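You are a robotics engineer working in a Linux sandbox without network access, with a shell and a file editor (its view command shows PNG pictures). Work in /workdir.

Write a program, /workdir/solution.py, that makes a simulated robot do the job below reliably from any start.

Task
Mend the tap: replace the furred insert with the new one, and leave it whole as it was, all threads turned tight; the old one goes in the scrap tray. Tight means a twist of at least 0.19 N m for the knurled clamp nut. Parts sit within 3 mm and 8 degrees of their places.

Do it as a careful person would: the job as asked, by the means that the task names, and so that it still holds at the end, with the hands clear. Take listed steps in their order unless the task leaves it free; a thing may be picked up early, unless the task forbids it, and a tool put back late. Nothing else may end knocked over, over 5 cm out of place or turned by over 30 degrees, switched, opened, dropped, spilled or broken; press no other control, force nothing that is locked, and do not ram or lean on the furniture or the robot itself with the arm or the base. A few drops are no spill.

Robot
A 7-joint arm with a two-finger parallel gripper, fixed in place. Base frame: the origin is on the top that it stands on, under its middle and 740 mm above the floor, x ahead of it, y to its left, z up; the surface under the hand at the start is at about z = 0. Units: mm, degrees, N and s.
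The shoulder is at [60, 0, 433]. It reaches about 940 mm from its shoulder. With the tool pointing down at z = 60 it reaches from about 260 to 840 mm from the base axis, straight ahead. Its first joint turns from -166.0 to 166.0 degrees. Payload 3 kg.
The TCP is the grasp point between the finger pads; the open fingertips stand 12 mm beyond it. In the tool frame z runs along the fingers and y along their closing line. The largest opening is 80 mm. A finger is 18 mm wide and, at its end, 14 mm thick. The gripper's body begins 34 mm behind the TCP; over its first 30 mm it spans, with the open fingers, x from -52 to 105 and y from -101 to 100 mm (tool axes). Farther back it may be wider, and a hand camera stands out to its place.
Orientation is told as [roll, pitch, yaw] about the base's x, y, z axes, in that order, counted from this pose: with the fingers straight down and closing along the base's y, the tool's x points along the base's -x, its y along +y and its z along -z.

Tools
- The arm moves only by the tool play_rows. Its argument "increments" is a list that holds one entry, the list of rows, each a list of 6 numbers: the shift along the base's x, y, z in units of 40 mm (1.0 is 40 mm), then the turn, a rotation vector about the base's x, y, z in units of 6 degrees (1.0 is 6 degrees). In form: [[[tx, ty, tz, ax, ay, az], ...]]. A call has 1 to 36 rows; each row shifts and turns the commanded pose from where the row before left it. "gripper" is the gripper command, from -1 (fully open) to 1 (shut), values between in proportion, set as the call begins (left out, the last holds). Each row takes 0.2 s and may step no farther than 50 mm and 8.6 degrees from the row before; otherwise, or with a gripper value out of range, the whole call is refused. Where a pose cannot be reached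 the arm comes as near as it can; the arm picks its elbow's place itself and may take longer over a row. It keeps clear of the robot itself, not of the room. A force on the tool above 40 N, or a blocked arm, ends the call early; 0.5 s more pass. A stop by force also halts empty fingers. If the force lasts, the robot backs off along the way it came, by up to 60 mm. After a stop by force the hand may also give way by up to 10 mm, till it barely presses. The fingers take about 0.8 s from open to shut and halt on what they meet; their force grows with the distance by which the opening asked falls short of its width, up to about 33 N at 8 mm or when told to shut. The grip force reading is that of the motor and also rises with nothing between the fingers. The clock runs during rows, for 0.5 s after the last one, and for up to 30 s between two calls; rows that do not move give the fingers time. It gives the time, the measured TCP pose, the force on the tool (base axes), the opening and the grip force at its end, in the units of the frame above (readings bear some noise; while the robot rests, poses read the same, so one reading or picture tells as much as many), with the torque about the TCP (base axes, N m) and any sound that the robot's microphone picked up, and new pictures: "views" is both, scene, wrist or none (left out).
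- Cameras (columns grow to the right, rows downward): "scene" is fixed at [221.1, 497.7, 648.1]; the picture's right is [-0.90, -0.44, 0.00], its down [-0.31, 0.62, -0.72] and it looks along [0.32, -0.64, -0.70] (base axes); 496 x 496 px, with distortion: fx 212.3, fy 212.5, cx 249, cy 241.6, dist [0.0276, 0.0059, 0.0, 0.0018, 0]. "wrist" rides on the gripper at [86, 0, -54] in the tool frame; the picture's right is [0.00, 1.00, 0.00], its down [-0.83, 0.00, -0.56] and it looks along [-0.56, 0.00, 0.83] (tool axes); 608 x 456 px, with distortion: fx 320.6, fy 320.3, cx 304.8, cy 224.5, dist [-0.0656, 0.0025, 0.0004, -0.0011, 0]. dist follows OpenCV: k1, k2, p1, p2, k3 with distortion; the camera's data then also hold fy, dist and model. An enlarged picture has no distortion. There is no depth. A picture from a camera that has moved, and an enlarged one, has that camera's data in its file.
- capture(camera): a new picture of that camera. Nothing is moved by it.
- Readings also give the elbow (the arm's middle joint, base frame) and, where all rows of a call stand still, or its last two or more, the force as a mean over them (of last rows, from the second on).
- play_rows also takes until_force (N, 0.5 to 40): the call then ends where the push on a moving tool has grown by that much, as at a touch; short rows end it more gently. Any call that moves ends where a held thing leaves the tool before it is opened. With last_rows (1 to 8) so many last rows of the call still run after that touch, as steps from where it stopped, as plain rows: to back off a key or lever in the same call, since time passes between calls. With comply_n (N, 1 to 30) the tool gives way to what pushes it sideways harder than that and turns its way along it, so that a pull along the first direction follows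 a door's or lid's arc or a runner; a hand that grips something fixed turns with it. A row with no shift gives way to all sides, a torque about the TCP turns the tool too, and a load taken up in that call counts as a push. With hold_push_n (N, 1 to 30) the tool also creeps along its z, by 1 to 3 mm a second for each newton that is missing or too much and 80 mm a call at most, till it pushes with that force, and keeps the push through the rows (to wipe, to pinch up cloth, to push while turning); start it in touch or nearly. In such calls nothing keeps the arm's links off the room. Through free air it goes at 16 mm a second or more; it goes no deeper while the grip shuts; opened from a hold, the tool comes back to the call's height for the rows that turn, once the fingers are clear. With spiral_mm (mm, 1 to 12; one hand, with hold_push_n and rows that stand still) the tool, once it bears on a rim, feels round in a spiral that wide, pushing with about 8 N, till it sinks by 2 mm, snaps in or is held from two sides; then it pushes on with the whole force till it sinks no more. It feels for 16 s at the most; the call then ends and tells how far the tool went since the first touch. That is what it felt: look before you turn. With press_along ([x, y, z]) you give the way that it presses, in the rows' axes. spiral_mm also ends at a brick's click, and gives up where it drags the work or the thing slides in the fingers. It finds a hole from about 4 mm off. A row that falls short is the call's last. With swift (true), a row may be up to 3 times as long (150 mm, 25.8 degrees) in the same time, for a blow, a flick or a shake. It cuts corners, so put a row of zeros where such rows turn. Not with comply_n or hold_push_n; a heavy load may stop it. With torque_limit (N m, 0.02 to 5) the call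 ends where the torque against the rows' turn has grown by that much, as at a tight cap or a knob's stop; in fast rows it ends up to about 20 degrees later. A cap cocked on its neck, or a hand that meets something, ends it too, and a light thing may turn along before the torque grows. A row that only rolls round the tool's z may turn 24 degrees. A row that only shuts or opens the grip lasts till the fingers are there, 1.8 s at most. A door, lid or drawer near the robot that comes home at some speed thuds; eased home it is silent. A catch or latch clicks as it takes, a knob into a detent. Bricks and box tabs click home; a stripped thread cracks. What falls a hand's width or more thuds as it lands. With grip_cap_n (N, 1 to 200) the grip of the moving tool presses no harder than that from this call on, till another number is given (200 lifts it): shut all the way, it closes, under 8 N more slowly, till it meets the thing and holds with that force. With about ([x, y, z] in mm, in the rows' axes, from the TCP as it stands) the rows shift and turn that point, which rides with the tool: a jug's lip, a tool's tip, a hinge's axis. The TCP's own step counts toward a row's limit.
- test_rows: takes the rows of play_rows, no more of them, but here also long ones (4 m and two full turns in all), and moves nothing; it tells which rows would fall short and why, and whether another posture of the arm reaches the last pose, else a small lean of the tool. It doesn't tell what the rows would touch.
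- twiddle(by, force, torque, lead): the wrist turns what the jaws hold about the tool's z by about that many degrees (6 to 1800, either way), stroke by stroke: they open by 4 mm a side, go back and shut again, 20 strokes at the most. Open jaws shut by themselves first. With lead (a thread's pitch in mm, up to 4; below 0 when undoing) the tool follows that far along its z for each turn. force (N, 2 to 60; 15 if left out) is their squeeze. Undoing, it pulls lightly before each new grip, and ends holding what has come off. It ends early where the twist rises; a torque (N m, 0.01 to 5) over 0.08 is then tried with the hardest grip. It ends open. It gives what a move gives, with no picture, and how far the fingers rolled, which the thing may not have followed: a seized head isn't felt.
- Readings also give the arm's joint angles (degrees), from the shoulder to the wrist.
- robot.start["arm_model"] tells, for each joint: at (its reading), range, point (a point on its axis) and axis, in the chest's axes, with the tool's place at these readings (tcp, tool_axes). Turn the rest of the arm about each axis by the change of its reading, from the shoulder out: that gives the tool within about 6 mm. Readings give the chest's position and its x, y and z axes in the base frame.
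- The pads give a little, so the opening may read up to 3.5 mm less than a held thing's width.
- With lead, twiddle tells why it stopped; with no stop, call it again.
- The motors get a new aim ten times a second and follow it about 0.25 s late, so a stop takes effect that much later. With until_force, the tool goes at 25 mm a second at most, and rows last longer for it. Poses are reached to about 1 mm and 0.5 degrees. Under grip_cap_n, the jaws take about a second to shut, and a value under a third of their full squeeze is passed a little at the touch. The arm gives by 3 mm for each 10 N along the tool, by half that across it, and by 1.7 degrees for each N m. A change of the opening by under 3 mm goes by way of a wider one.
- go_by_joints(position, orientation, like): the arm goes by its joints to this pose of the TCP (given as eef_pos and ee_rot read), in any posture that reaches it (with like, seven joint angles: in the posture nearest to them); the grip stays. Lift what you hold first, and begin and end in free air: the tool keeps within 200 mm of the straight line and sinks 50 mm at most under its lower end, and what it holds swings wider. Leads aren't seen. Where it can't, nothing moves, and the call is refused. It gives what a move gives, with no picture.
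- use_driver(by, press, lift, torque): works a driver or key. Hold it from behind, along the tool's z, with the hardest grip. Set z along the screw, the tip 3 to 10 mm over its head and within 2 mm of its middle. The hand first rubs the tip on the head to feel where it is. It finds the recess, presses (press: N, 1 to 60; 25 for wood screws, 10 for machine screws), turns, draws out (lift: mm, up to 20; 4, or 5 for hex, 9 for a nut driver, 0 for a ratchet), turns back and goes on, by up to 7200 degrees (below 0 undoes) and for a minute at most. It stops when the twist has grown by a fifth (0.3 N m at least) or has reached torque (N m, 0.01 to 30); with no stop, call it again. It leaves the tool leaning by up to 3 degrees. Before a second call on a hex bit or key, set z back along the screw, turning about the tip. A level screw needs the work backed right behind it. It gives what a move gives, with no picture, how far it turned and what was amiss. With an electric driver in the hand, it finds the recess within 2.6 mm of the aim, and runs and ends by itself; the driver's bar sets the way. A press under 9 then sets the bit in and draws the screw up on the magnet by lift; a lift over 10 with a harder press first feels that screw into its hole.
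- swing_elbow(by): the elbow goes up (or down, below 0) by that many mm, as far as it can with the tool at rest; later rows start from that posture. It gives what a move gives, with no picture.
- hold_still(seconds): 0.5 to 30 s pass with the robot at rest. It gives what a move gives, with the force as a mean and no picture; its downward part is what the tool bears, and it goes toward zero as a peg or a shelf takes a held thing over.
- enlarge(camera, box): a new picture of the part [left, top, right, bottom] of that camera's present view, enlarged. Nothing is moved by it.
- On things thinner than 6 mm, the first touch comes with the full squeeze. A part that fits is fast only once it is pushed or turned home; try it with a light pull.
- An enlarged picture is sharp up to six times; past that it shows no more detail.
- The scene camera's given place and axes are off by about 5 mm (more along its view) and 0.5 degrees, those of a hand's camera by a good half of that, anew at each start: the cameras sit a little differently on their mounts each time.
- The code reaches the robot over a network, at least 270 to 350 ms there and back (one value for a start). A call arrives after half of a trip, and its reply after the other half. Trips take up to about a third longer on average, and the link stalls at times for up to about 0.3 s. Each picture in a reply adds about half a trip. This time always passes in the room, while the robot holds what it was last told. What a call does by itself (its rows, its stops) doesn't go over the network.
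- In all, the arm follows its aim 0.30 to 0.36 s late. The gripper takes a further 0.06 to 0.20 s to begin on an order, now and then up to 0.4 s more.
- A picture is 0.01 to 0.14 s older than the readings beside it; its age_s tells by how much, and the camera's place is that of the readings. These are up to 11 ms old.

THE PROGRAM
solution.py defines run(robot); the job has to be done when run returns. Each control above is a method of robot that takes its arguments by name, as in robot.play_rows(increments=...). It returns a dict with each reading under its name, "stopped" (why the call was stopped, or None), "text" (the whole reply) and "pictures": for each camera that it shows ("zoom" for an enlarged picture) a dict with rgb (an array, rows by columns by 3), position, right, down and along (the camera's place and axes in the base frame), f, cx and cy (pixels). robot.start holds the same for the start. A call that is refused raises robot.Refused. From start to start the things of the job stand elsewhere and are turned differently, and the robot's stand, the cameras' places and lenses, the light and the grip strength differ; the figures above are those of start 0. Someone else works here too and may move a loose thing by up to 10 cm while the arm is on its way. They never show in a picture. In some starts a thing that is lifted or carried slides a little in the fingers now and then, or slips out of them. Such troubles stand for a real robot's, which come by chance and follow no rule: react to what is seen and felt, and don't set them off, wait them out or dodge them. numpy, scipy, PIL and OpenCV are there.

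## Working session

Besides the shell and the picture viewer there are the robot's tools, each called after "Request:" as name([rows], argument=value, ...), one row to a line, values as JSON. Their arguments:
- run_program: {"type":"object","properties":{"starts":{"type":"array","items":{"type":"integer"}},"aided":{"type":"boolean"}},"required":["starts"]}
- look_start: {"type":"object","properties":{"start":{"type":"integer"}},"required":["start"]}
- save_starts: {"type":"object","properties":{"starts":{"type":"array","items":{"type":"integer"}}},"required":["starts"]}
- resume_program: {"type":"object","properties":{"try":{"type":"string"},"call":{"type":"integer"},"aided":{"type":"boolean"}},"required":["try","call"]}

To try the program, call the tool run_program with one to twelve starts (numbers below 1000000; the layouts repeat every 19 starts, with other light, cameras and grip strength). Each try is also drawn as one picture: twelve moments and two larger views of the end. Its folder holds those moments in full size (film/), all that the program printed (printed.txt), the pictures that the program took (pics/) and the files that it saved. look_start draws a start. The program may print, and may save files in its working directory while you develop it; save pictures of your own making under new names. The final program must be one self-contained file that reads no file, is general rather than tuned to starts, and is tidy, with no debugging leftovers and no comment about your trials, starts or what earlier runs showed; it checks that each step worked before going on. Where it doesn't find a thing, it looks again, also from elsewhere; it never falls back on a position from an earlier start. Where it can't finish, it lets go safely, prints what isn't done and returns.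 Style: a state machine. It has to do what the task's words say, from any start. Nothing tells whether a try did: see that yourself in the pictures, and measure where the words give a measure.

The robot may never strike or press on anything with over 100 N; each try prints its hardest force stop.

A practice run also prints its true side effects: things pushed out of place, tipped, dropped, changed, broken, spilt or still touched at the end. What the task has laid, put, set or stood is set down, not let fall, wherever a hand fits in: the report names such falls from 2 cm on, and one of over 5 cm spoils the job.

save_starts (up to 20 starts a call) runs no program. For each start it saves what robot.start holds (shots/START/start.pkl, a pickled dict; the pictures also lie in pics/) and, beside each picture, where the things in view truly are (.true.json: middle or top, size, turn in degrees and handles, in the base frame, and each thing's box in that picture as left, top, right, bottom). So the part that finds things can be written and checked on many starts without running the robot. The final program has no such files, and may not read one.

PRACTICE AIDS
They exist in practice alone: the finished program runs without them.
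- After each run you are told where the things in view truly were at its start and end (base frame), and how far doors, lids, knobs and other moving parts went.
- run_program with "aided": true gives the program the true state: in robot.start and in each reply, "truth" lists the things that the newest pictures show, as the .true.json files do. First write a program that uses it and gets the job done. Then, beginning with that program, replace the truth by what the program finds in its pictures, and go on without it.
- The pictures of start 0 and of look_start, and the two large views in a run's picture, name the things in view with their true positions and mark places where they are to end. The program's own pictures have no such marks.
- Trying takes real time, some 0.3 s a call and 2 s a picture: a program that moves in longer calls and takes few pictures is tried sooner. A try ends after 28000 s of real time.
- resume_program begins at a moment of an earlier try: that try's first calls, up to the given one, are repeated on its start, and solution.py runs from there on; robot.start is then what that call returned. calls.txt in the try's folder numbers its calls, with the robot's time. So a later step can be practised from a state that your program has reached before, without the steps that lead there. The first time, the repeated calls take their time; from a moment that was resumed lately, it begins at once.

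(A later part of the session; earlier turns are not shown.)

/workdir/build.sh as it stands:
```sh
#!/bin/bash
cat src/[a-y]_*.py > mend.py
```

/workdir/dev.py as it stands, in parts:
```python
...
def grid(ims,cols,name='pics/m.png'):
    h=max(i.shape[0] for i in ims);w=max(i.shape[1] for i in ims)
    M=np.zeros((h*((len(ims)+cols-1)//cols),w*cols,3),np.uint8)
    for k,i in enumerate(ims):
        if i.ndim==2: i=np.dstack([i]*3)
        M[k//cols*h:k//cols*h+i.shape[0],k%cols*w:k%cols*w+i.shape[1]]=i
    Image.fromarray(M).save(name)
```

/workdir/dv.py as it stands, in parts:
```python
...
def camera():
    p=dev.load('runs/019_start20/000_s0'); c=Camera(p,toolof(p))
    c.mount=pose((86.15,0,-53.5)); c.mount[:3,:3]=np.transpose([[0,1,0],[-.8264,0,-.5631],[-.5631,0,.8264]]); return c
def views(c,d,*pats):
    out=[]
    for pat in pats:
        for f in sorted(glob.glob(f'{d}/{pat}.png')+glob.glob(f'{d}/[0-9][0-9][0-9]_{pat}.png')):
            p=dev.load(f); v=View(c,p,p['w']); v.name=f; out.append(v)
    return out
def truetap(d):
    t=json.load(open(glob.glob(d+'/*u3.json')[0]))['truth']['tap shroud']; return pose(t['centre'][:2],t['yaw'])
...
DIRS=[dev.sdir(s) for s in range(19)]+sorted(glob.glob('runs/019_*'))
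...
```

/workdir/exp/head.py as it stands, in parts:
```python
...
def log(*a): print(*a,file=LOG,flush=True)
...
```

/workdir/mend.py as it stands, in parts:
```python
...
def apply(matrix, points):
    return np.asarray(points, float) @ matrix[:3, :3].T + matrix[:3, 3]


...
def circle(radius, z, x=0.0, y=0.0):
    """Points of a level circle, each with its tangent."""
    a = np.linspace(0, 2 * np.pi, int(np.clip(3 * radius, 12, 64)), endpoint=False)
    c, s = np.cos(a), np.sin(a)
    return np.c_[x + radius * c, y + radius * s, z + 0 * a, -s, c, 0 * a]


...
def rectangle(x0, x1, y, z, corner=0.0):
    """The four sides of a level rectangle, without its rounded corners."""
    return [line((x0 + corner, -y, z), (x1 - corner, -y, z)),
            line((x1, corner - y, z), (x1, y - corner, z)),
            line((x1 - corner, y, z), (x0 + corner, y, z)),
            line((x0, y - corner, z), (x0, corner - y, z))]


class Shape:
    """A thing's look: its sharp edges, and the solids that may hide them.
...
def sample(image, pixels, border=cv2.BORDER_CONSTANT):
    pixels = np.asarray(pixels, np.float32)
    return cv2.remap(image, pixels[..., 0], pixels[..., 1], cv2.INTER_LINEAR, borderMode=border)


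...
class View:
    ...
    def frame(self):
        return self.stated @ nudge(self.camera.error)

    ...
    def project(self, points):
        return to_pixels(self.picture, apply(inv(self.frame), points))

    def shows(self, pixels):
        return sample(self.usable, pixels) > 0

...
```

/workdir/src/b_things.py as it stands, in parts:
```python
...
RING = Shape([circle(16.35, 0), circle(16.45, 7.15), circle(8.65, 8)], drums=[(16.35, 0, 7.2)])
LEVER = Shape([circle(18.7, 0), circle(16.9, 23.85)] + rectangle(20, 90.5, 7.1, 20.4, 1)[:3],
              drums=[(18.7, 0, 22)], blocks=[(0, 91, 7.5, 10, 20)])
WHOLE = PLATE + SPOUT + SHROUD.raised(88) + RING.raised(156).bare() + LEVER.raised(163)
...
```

View /workdir/pics/m.png

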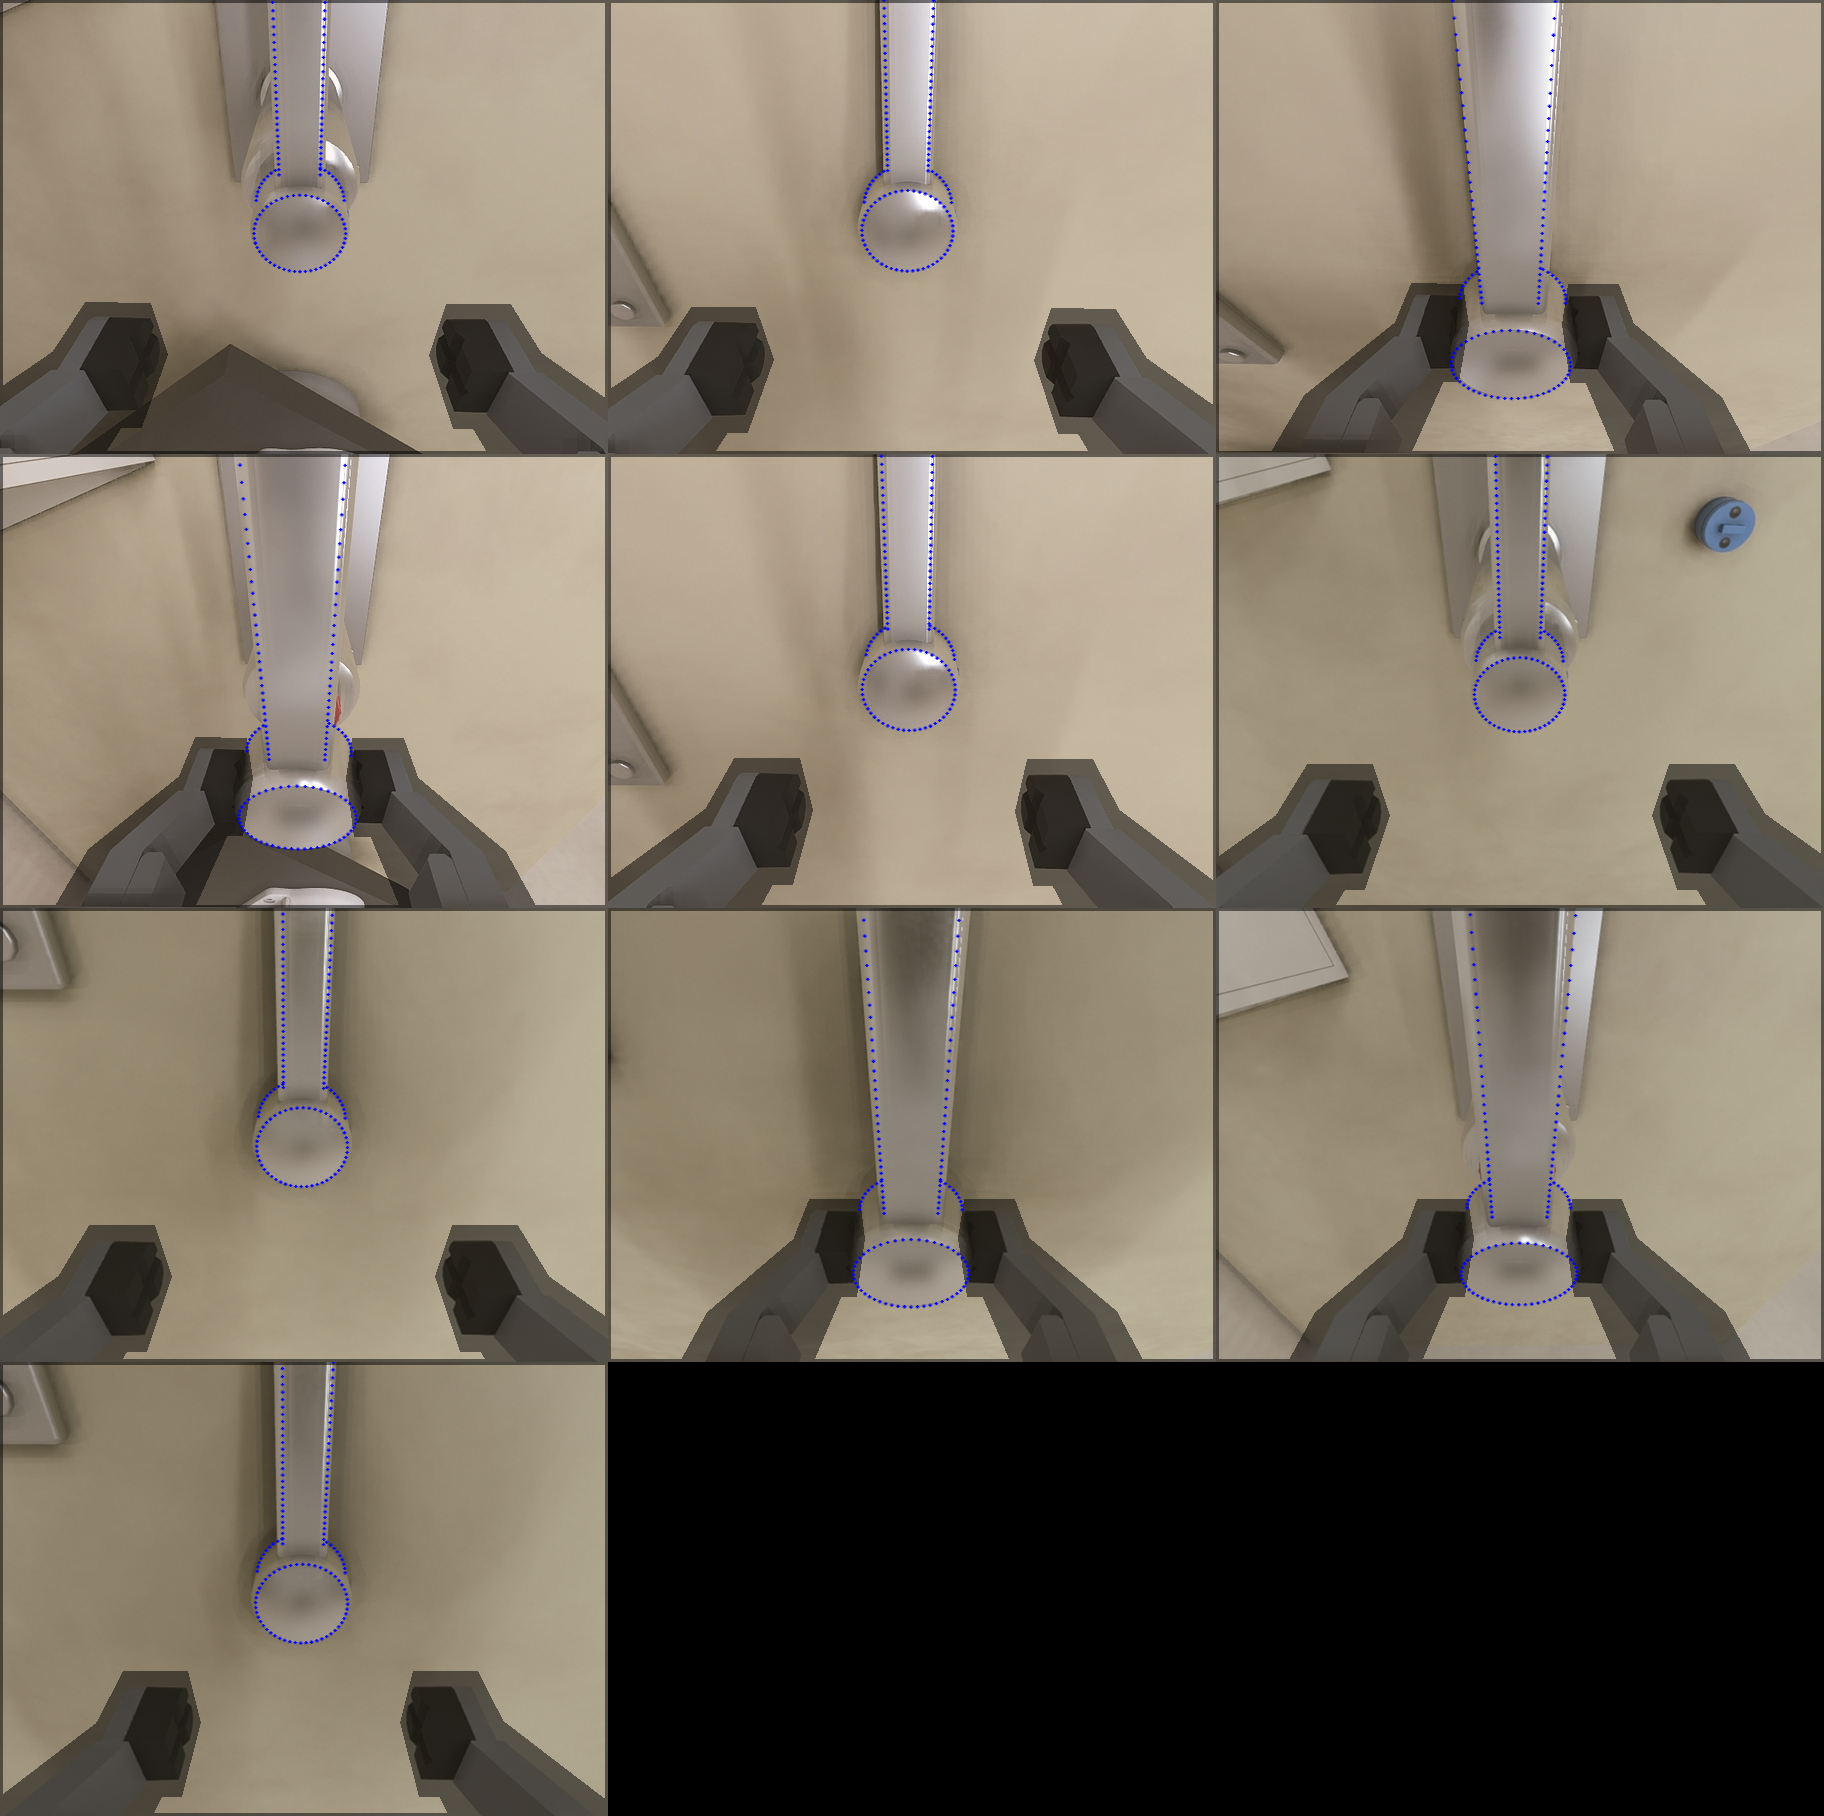

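```bash
cd /workdir && python - <<'E'
s=open('src/b_things.py').read()
s=s.replace("LEVER = Shape([circle(18.7, 0), circle(16.9, 23.85)] + rectangle(20, 90.5, 7.1, 20.4, 1)[:3],","LEVER = Shape([circle(18.7, 0), circle(16.9, 23.85)] + rectangle(20, 90.5, 7.1, 20.4, 1)[:3]\n              + rectangle(20, 90, 8.8, 18, 1)[::2],")
open('src/b_things.py','w').write(s)
E
./build.sh; python - <<'E'
from dv import *
ims=[]
for d in [DIRS[i] for i in(0,2,5,8,13,17,21,26)]:
    c=camera(); T=truetap(d); vs=views(c,d,'t?')
    ring=apply(T,circle(190,0,30)[:,:3]); 
    cols=[]
    for v in vs:
        uv=v.project(ring); ok=v.shows(uv[None])[0]; l=np.log(cv2.GaussianBlur(v.picture['rgb'].astype(np.float32),(0,0),2)+3); v.l=l; cols.append(sample(l,uv[None])[0][ok])
    g=np.median(np.vstack(cols),0); print(d,np.exp(g))
    v=max(vs,key=lambda v:(apply(T,[240,230,0])-v.eye)[:2]@v.frame[:2,2])
    dl=v.l-g; b=dl[...,2]-dl[...,1]; r=dl[...,0]-dl[...,1]
    ims+=[cv2.resize(x,(456,342)) for x in(v.picture['rgb'],np.clip(128+np.dstack([r*900,dl[...,1]*0,b*600]),0,255).astype(np.uint8))]
grid(ims,4)
E
```

```text
runs/017_start0 [188.94 167.24 135.39]
runs/017_start2 [161.67 153.89 137.29]
runs/017_start5 [178.9  178.74 159.9 ]
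runs/017_start8 [170.29 155.05 128.84]
runs/018_start13 [172.96 160.3  137.76]
runs/018_start17 [183.71 176.63 153.47]
runs/019_start22 [186.2  172.23 151.44]
runs/019_start27 [168.72 157.86 134.15]
```

View /workdir/pics/m.png

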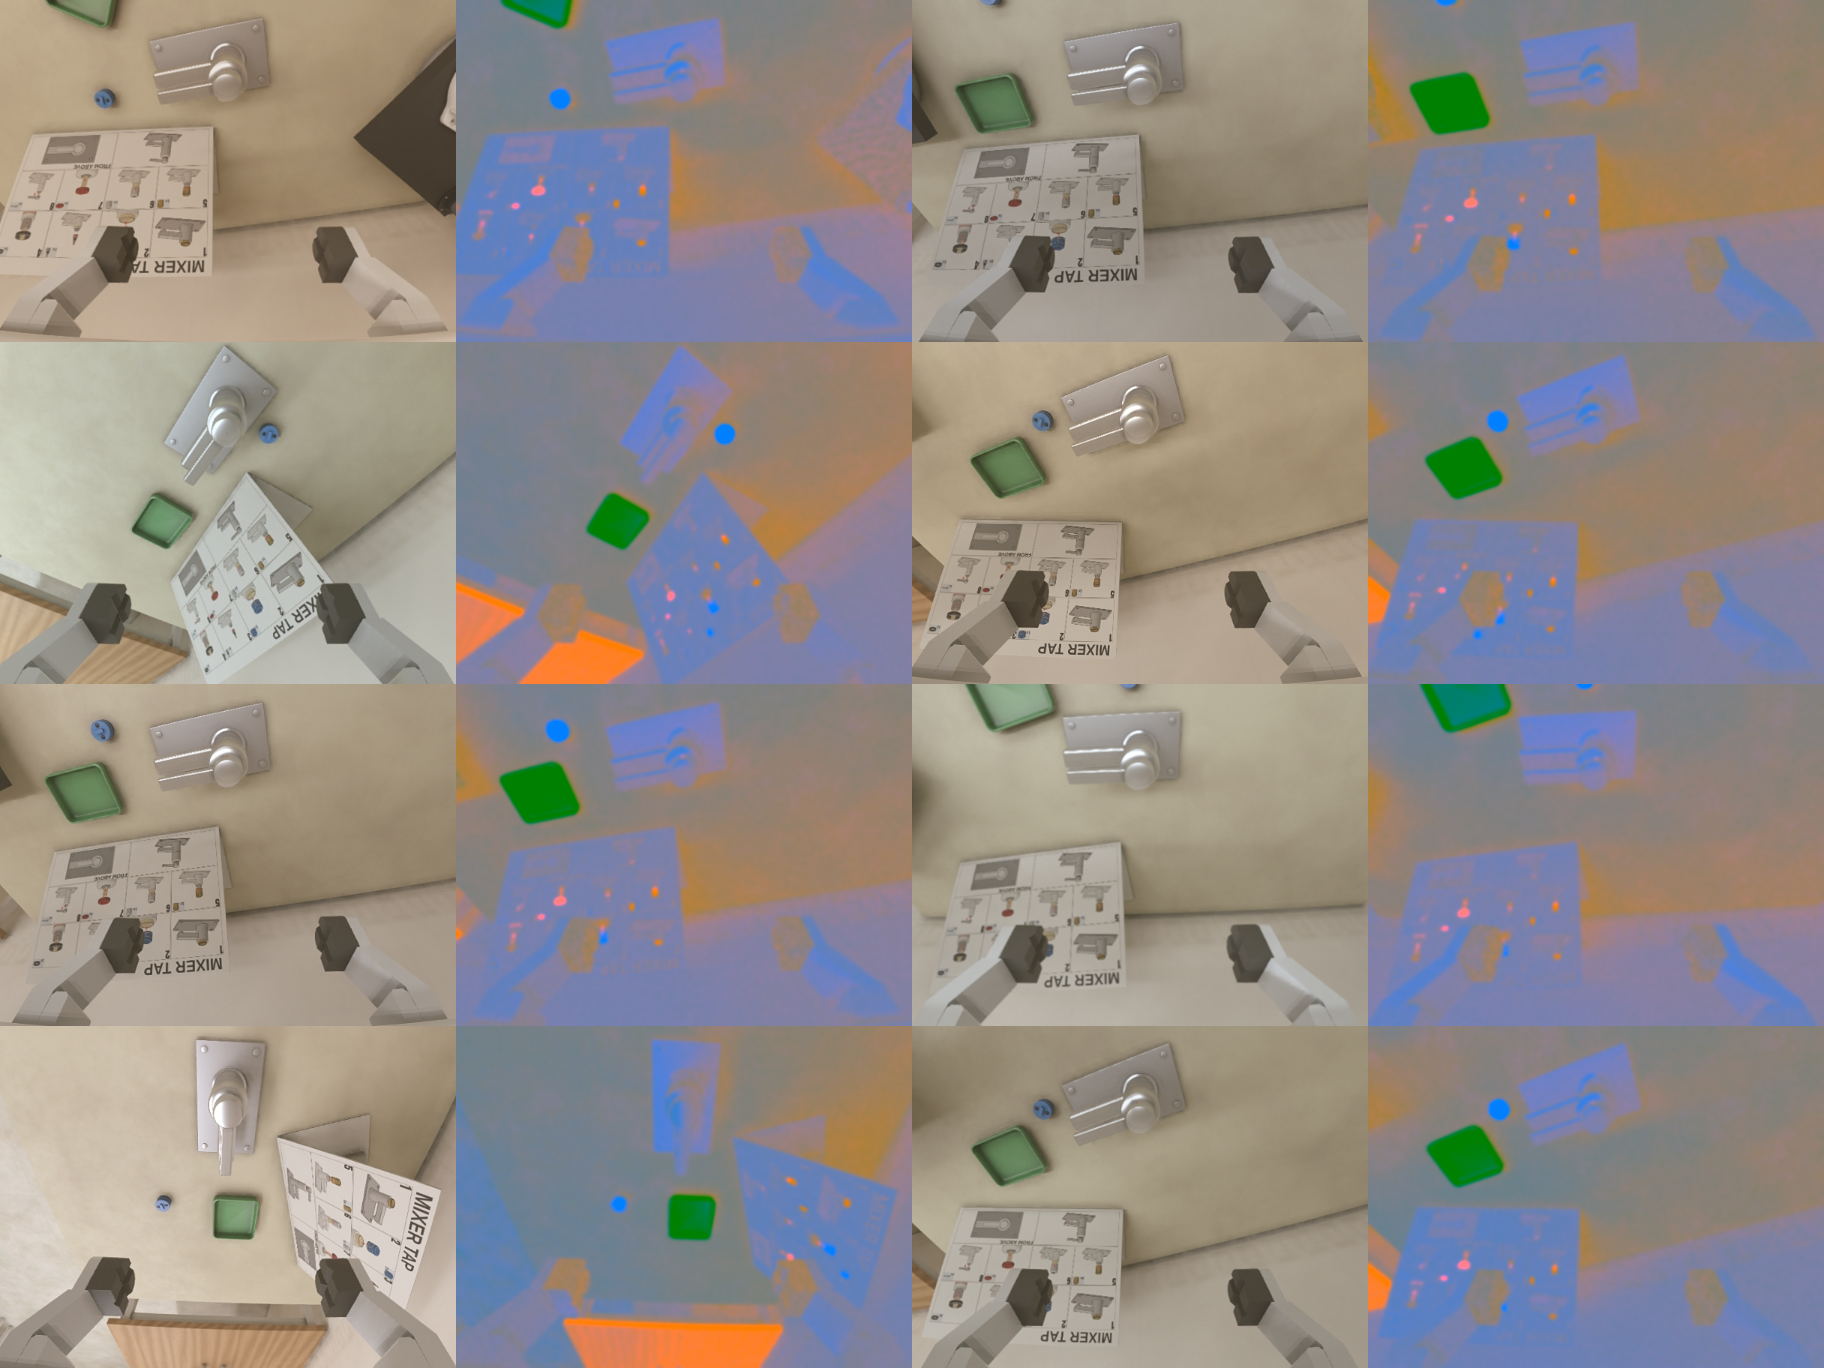

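```bash
cd /workdir; ls; ls src exp runs | head -120; cat build.sh; cat src/a_geometry.py src/b_things.py src/c_vision.py
```

```text
build.sh
bundle.py
dev.py
dims.json
dv.py
exp
lst.py
mend.py
mk.sh
mont.py
pics
runs
shots
solution.py
src
start0
state.pkl
exp:
head.py
lib.py
slides.py
v1.py

runs:
002_start1
003_start13
004_start2
005_start2
006_start2
007_start2
008_start2
009_start2
010_start2
011_start2
012_start2
013_start2
014_start2
015_start2
016_start2
017_start0
017_start1
017_start2
017_start3
017_start4
017_start5
017_start6
017_start7
017_start8
017_start9
018_start10
018_start11
018_start12
018_start13
018_start14
018_start15
018_start16
018_start17
018_start18
019_start20
019_start21
019_start22
019_start23
019_start24
019_start25
019_start26
019_start27
019_start28
019_start29
019_start30
019_start31
020_start2
020_start7

src:
a_geometry.py
b_things.py
c_vision.py
#!/bin/bash
cat src/[a-y]_*.py > mend.py
"""Mends a mixer tap: strips it, swaps the furred insert and builds it up again.

Units are mm, degrees, N and s. Poses are 4 x 4 matrices in the base frame.
"""
import math

import cv2
import numpy as np
from numpy.linalg import inv, norm
from scipy import ndimage
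from scipy.spatial.transform import Rotation


# ---------------------------------------------------------------- geometry

def pose(place=(0, 0, 0), yaw=0.0, pitch=0.0, roll=0.0):
    matrix = np.eye(4)
    matrix[:3, :3] = Rotation.from_euler("xyz", [roll, pitch, yaw], degrees=True).as_matrix()
    matrix[:len(place), 3] = place
    return matrix


def nudge(change):
    """The pose made of a shift and a rotation vector in degrees."""
    matrix = pose(change[:3])
    matrix[:3, :3] = Rotation.from_rotvec(change[3:], degrees=True).as_matrix()
    return matrix


def apply(matrix, points):
    return np.asarray(points, float) @ matrix[:3, :3].T + matrix[:3, 3]


def wrap(angle, period=360.0):
    return (angle + period / 2) % period - period / 2


def yaw_of(matrix):
    return math.degrees(math.atan2(matrix[1, 0], matrix[0, 0]))


def tilt_of(matrix):
    return math.degrees(math.acos(np.clip(matrix[2, 2], -1, 1)))


def heading(angle):
    return np.array([math.cos(math.radians(angle)), math.sin(math.radians(angle))])


def circle(radius, z, x=0.0, y=0.0):
    """Points of a level circle, each with its tangent."""
    a = np.linspace(0, 2 * np.pi, int(np.clip(3 * radius, 12, 64)), endpoint=False)
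    c, s = np.cos(a), np.sin(a)
    return np.c_[x + radius * c, y + radius * s, z + 0 * a, -s, c, 0 * a]


def line(start, end):
    """Points of a straight edge, each with its tangent."""
    start, end = np.array(start, float), np.array(end, float)
    length = norm(end - start)
    share = np.linspace(0, 1, int(np.clip(length / 2, 5, 40)) + 2)[1:-1, None]
    return np.hstack([start + share * (end - start), 0 * share + (end - start) / length])


def rectangle(x0, x1, y, z, corner=0.0):
    """The four sides of a level rectangle, without its rounded corners."""
    return [line((x0 + corner, -y, z), (x1 - corner, -y, z)),
            line((x1, corner - y, z), (x1, y - corner, z)),
            line((x1 - corner, y, z), (x0 + corner, y, z)),
            line((x0, y - corner, z), (x0, corner - y, z))]


class Shape:
    """A thing's look: its sharp edges, and the solids that may hide them.

    drums are (radius, bottom, top) about the z axis, blocks (x0, x1, half width, bottom, top).
    """

    def __init__(self, edges=(), drums=(), blocks=()):
        self.edges, self.drums, self.blocks = list(edges), list(drums), list(blocks)

    def __add__(self, other):
        return Shape(self.edges + other.edges, self.drums + other.drums,
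                     self.blocks + other.blocks)

    def raised(self, z):
        return Shape([edge + [0, 0, z, 0, 0, 0] for edge in self.edges],
                     [(r, z0 + z, z1 + z) for r, z0, z1 in self.drums],
                     [(x0, x1, y, z0 + z, z1 + z) for x0, x1, y, z0, z1 in self.blocks])

    def bare(self):
        """The solids alone."""
        return Shape([], self.drums, self.blocks)

    def seen_from(self, eye):
        """The edge points that can be seen from a place, with their tangents."""
        edges = np.vstack(self.edges)
        return edges[~self.hides(edges[:, :3], eye)]

    def hides(self, points, eye, skin=0.4):
        ray = eye - points
        ray[np.abs(ray) < 1e-6] = 1e-6

        def span(axis, low, high):
            ends = (np.array([[low + skin], [high - skin]]) - points[:, axis]) / ray[:, axis]
            return ends.min(0), ends.max(0)

        def crossed(*spans):
            enter, leave = zip(*spans)
            return np.maximum(np.max(enter, 0), 0) < np.minimum(np.min(leave, 0), 1)

        hidden = np.zeros(len(points), bool)
        flat = (ray[:, :2] ** 2).sum(1)
        nearest = -(points[:, :2] * ray[:, :2]).sum(1) / flat
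        miss = ((points[:, :2] + nearest[:, None] * ray[:, :2]) ** 2).sum(1)
        for radius, z0, z1 in self.drums:
            half = np.sqrt(np.maximum((radius - skin) ** 2 - miss, 0) / flat)
            hidden |= crossed((nearest - half, nearest + half), span(2, z0, z1))
        for x0, x1, y, z0, z1 in self.blocks:
            hidden |= crossed(span(0, x0, x1), span(1, -y, y), span(2, z0, z1))
        return hidden


# ---------------------------------------------------------------- the things

# The tap's origin is on the table under its column, with x along the spout.
# A part's origin is the middle of its foot.
PLATE = Shape(rectangle(-73.2, 134, 59, 6.7, 3) + [circle(31.8, 12.2)]
              + [circle(6.1, 8.6, x, y) for x in (-60.2, 119.4) for y in (-45, 45)],
              drums=[(28, 8, 87.5)], blocks=[(-73, 134, 59, 0, 6.5), (0, 126, 13.5, 50, 70)])
SPOUT = Shape(rectangle(30, 125, 12.5, 68)[:3])
SEAT = Shape([circle(20.7, 98), circle(18.6, 98.9), circle(27.7, 87.7)])
KEY = Shape(rectangle(-7.8, 7.8, 2.95, 93.3, 0.7))
INSERT = Shape([circle(17.45, 20.85), circle(17.4, 0), circle(4, 21.3, 0, 10.5),
                circle(4, 21.3, 0, -10.5)] + rectangle(-7.9, 7.9, 3, 26.9, 0.7),
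               drums=[(17.4, 0, 21)], blocks=[(-7.9, 7.9, 3, 21, 27)])
STEM = Shape(rectangle(-4.93, 4.93, 4.93, 71.2, 0.7)
             + [line((x, y, 50), (x, y, 70)) for x in (-4.93, 4.93) for y in (-4.93, 4.93)],
             blocks=[(-5, 5, 5, 45, 71.2)])
BOSS = STEM + Shape([circle(11.65, 45.15)], drums=[(11.9, 30, 45)])
CARTRIDGE = BOSS + Shape([circle(17.6, 0.5), circle(17.6, 7.1), circle(17.6, 11.8),
                          circle(18.95, 23.4), circle(18.85, 30.75)],
                         drums=[(17.6, 0, 24), (18.9, 23.4, 30.7)])
NUT = Shape([circle(23.95, 0), circle(23.95, 54.3), circle(23, 55.45), circle(13.25, 55.35)],
            drums=[(23.95, 0, 54.5)])
SHROUD = Shape([circle(27.8, 0), circle(25.75, 62.35), circle(13.45, 65.35)],
               drums=[(27.8, 0, 57), (25.7, 57, 62.3)])
RING = Shape([circle(16.35, 0), circle(16.45, 7.15), circle(8.65, 8)], drums=[(16.35, 0, 7.2)])
LEVER = Shape([circle(18.7, 0), circle(16.9, 23.85)] + rectangle(20, 90.5, 7.1, 20.4, 1)[:3]
              + rectangle(20, 90, 8.8, 18, 1)[::2],
              drums=[(18.7, 0, 22)], blocks=[(0, 91, 7.5, 10, 20)])
WHOLE = PLATE + SPOUT + SHROUD.raised(88) + RING.raised(156).bare() + LEVER.raised(163)

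FINGER_PROFILES = [[(-1, 13), (16, 13), (16, -8), (-1, -8)],
                   [(3, -4), (16, -2), (30, -22), (30, -45), (13, -45), (10, -24)]]


# ---------------------------------------------------------------- vision

class Camera:
    """The hand camera: where it rides on the tool, and the error found in that."""

    def __init__(self, picture, tool):
        self.mount = inv(tool) @ self.stated(picture)
        self.lens = picture
        self.error = np.zeros(6)
        self.knowledge = np.diag(np.array([2.0, 2.0, 3.0, 0.35, 0.35, 0.35]) ** -2)

    @staticmethod
    def stated(picture):
        matrix = pose(picture["position"])
        matrix[:3, :3] = np.transpose([picture["right"], picture["down"], picture["along"]])
        return matrix


def to_pixels(picture, points):
    """Projects points that are given in the camera's own axes."""
    depth = np.maximum(points[..., 2], 1e-3)
    x, y = (np.clip(points[..., i] / depth, -2, 2) for i in (0, 1))
    k1, k2, p1, p2, k3 = picture.get("dist", np.zeros(5))
    r = x * x + y * y
    gain = 1 + r * (k1 + r * (k2 + r * k3))
    x, y = (x * gain + 2 * p1 * x * y + p2 * (r + 2 * x * x),
            y * gain + 2 * p2 * x * y + p1 * (r + 2 * y * y))
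    return np.stack([picture["cx"] + picture["f"] * x,
                     picture["cy"] + picture.get("fy", picture["f"]) * y], -1)


def sample(image, pixels, border=cv2.BORDER_CONSTANT):
    pixels = np.asarray(pixels, np.float32)
    return cv2.remap(image, pixels[..., 0], pixels[..., 1], cv2.INTER_LINEAR, borderMode=border)


def slopes(image):
    return [cv2.Scharr(image, cv2.CV_32F, dx, 1 - dx, scale=1 / 32) for dx in (1, 0)]


class View:
    """One picture of the hand camera, with the fingers masked out."""

    def __init__(self, camera, picture, opening):
        self.camera, self.picture = camera, picture
        self.stated = camera.stated(picture)
        self.tool = self.stated @ inv(camera.mount)
        rgb = cv2.GaussianBlur(np.asarray(picture["rgb"], np.float32) / 255, (0, 0), 1.0)
        self.lab = cv2.cvtColor(rgb, cv2.COLOR_RGB2Lab)
        self.slopes = slopes(self.lab)
        self.usable = np.zeros(rgb.shape[:2], np.uint8)
        self.usable[3:-3, 3:-3] = 1
        for side in (-1, 1):
            for profile in FINGER_PROFILES:
                corners = [(x, side * (opening / 2 + y), z) for y, z in profile for x in (-11, 11)]
                outline = self.project(apply(self.tool, corners)).round().astype(np.int32)
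                cv2.fillConvexPoly(self.usable, cv2.convexHull(outline), 0)

    @property
    def frame(self):
        return self.stated @ nudge(self.camera.error)

    @property
    def eye(self):
        return self.frame[:3, 3]

    def project(self, points):
        return to_pixels(self.picture, apply(inv(self.frame), points))

    def shows(self, pixels):
        return sample(self.usable, pixels) > 0

    def edge_field(self, points):
        """Edges on a level grid of points: strength and doubled direction as a complex number."""
        pixels = self.project(points)
        gx, gy = slopes(sample(self.lab, pixels, cv2.BORDER_REPLICATE))
        field = (gx * gx - gy * gy + 2j * gx * gy).sum(-1)
        size = np.sqrt(np.abs(field))
        shown = ndimage.binary_erosion(self.shows(pixels))
        return field / (size + 1e-6) / (size + 2.0) * shown

    def match(self, shape, placed, reach):
        """Pairs a shape's edge points with the picture's edges within reach (mm) of them.

        Gives the points, their pixels, the edge's normal there, a weight, and the pixels to a mm.
        """
        edges = shape.seen_from(apply(inv(placed), self.eye))
        points = apply(placed, edges[:, :3])
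        pixels = self.project(points)
        keep = self.shows(pixels[None])[0] if len(edges) else np.zeros(0, bool)
        if keep.sum() < 3:
            return None
        edges, points, pixels = edges[keep], points[keep], pixels[keep]
        along = self.project(apply(placed, edges[:, :3] + 0.1 * edges[:, 3:])) - pixels
        along /= norm(along, axis=1, keepdims=True) + 1e-9
        across = along[:, ::-1] * [1, -1]
        scale = self.picture["f"] / norm(points - self.eye, axis=1)
        width = max(reach * np.median(scale), 2.0)
        steps = np.arange(-math.ceil(width) - 1, math.ceil(width) + 1.5)
        probes = pixels[:, None] + steps[:, None] * across[:, None]
        gx, gy = (sample(g, probes) for g in self.slopes)
        rise, drift = (norm(gx * d[:, None, :1] + gy * d[:, None, 1:], axis=2)
                       for d in (across, along))
        strength = np.maximum(rise - 2 * drift - 0.15, 0) * self.shows(probes)
        strength = strength / (strength + 1.0)
        before, middle, after = rise[:, :-2], rise[:, 1:-1], rise[:, 2:]
        merit = strength[:, 1:-1] * (middle >= before) * (middle > after)
        index = np.arange(len(edges)), (merit * np.exp(-(steps[1:-1] / width) ** 2)).argmax(1)
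        bend = np.minimum(before + after - 2 * middle, -1e-6)[index]
        offset = steps[1:-1][index[1]] + np.clip((before - after)[index] / (2 * bend), -1, 1)
        return edges[:, :3], pixels + offset[:, None] * across, across, merit[index], scale


def search(shape, views, guess, half, cell, turns=(0,), count=1):
    """Tries a shape at every place of a square round a guess; gives the best poses."""
    eye = np.mean([view.eye for view in views], 0)
    edges = shape.seen_from(apply(inv(guess), eye if half < 200 else guess[:3, 3] + [0, 0, 2e3]))
    edges = edges[np.abs(edges[:, 3:] @ guess[2, :3]) < 0.5]
    edges = edges[::max(1, len(edges) // 160)]
    arms, tangents = edges[:, :3] @ guess[:3, :3].T, edges[:, 3:] @ guess[:3, :3].T
    size = 2 * int(half / cell) + 1
    rim = int(norm(arms[:, :2], axis=1).max() / cell) + 2
    axis = (np.arange(size + 2 * rim) - size // 2 - rim) * cell
    gx, gy = np.meshgrid(axis, axis)
    levels = np.round(arms[:, 2] / cell).astype(int)
    fields = {}
    for level in set(levels):
        grid = np.dstack([gx, gy, 0 * gx + arms[levels == level, 2].mean()]) + guess[:3, 3]
        field = sum(view.edge_field(grid) for view in views)
        fields[level] = [cv2.GaussianBlur(part.astype(np.float32), (0, 0), 0.7)
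                         for part in (field.real, field.imag)]
    best, best_turn = np.full((size, size), -np.inf), np.zeros((size, size))
    for turn in turns:
        spin = np.exp(1j * math.radians(turn))
        spots = (arms[:, 0] + 1j * arms[:, 1]) * spin / cell + rim * (1 + 1j)
        facings = -((tangents[:, 0] + 1j * tangents[:, 1]) * spin) ** 2
        score = np.zeros((size, size), np.float32)
        for spot, facing, level in zip(spots, facings, levels):
            i, j = round(spot.imag), round(spot.real)
            for part, share in zip(fields[level], (facing.real, facing.imag)):
                score += np.float32(share) * part[i:i + size, j:j + size]
        best_turn[score > best] = turn
        best = np.maximum(best, score)
    peaks = np.argwhere(best == ndimage.maximum_filter(best, 7))
    found = []
    for i, j in sorted(peaks, key=lambda peak: -best[tuple(peak)])[:count]:
        placed = pose(yaw=best_turn[i, j]) @ guess
        placed[:3, 3] = guess[:3, 3] + [axis[j + rim], axis[i + rim], 0]
        found.append(placed)
    return found


def refine(shape, views, guess, freedom, reaches=(3, 2, 1.2, 0.8), calibrate=False):
    """Draws a pose onto the edges in the views; gives it and how well they agree (0 to 1).

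    freedom holds how far the pose may be off: three shifts and three turns in its own axes.
    With calibrate, the camera's error is corrected as well.
    """
    camera = views[0].camera
    free = np.flatnonzero(np.r_[freedom, [calibrate] * 6])
    prior = np.zeros((12, 12))
    prior[:6, :6] = np.diag(np.maximum(freedom, 1e-3) ** -2.0)
    prior[6:, 6:] = camera.knowledge
    start = np.r_[np.zeros(6), camera.error]
    state, normal, agreement = start.copy(), prior, 0.0
    for reach in reaches:
        pairs = [(view, view.match(shape, guess @ nudge(state[:6]), reach)) for view in views]
        pairs = [(view, *match) for view, match in pairs if match]
        if not pairs:
            break
        merit, scale = (np.concatenate([pair[i] for pair in pairs]) for i in (4, 5))

        def misses(x):
            placed, eye = guess @ nudge(x[:6]), nudge(x[6:])
            return np.concatenate([
                ((to_pixels(view.picture, apply(inv(view.stated @ eye) @ placed, points))
                  - pixels) * across).sum(1) for view, points, pixels, across, _, _ in pairs])

        miss = misses(state)
        jacobian = np.transpose([(misses(state + 0.01 * np.eye(12)[i]) - miss) / 0.01
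                                 for i in free])
        noise = np.hypot(0.6, 0.25 * scale)
        step = np.zeros(len(free))
        for _ in range(6):
            left = miss + jacobian @ step
            spread = np.maximum(0.3 * reach * scale, 0.7)
            weight = merit / (1 + (left / spread) ** 2) ** 2 / noise ** 2 / 4
            normal = prior[np.ix_(free, free)] + jacobian.T @ (weight[:, None] * jacobian)
            pull = jacobian.T @ (weight * miss) + (prior @ (state - start))[free]
            step = -np.linalg.solve(normal, pull)
        state[free] += step
        camera.error = state[6:].copy()
        agreement = np.mean((merit > 0.15) & (np.abs(left) < np.hypot(1.0, 0.5 * scale)))
    if calibrate and agreement:
        camera.knowledge = inv(inv(normal)[-6:, -6:])
    return guess @ nudge(state[:6]), agreement
```

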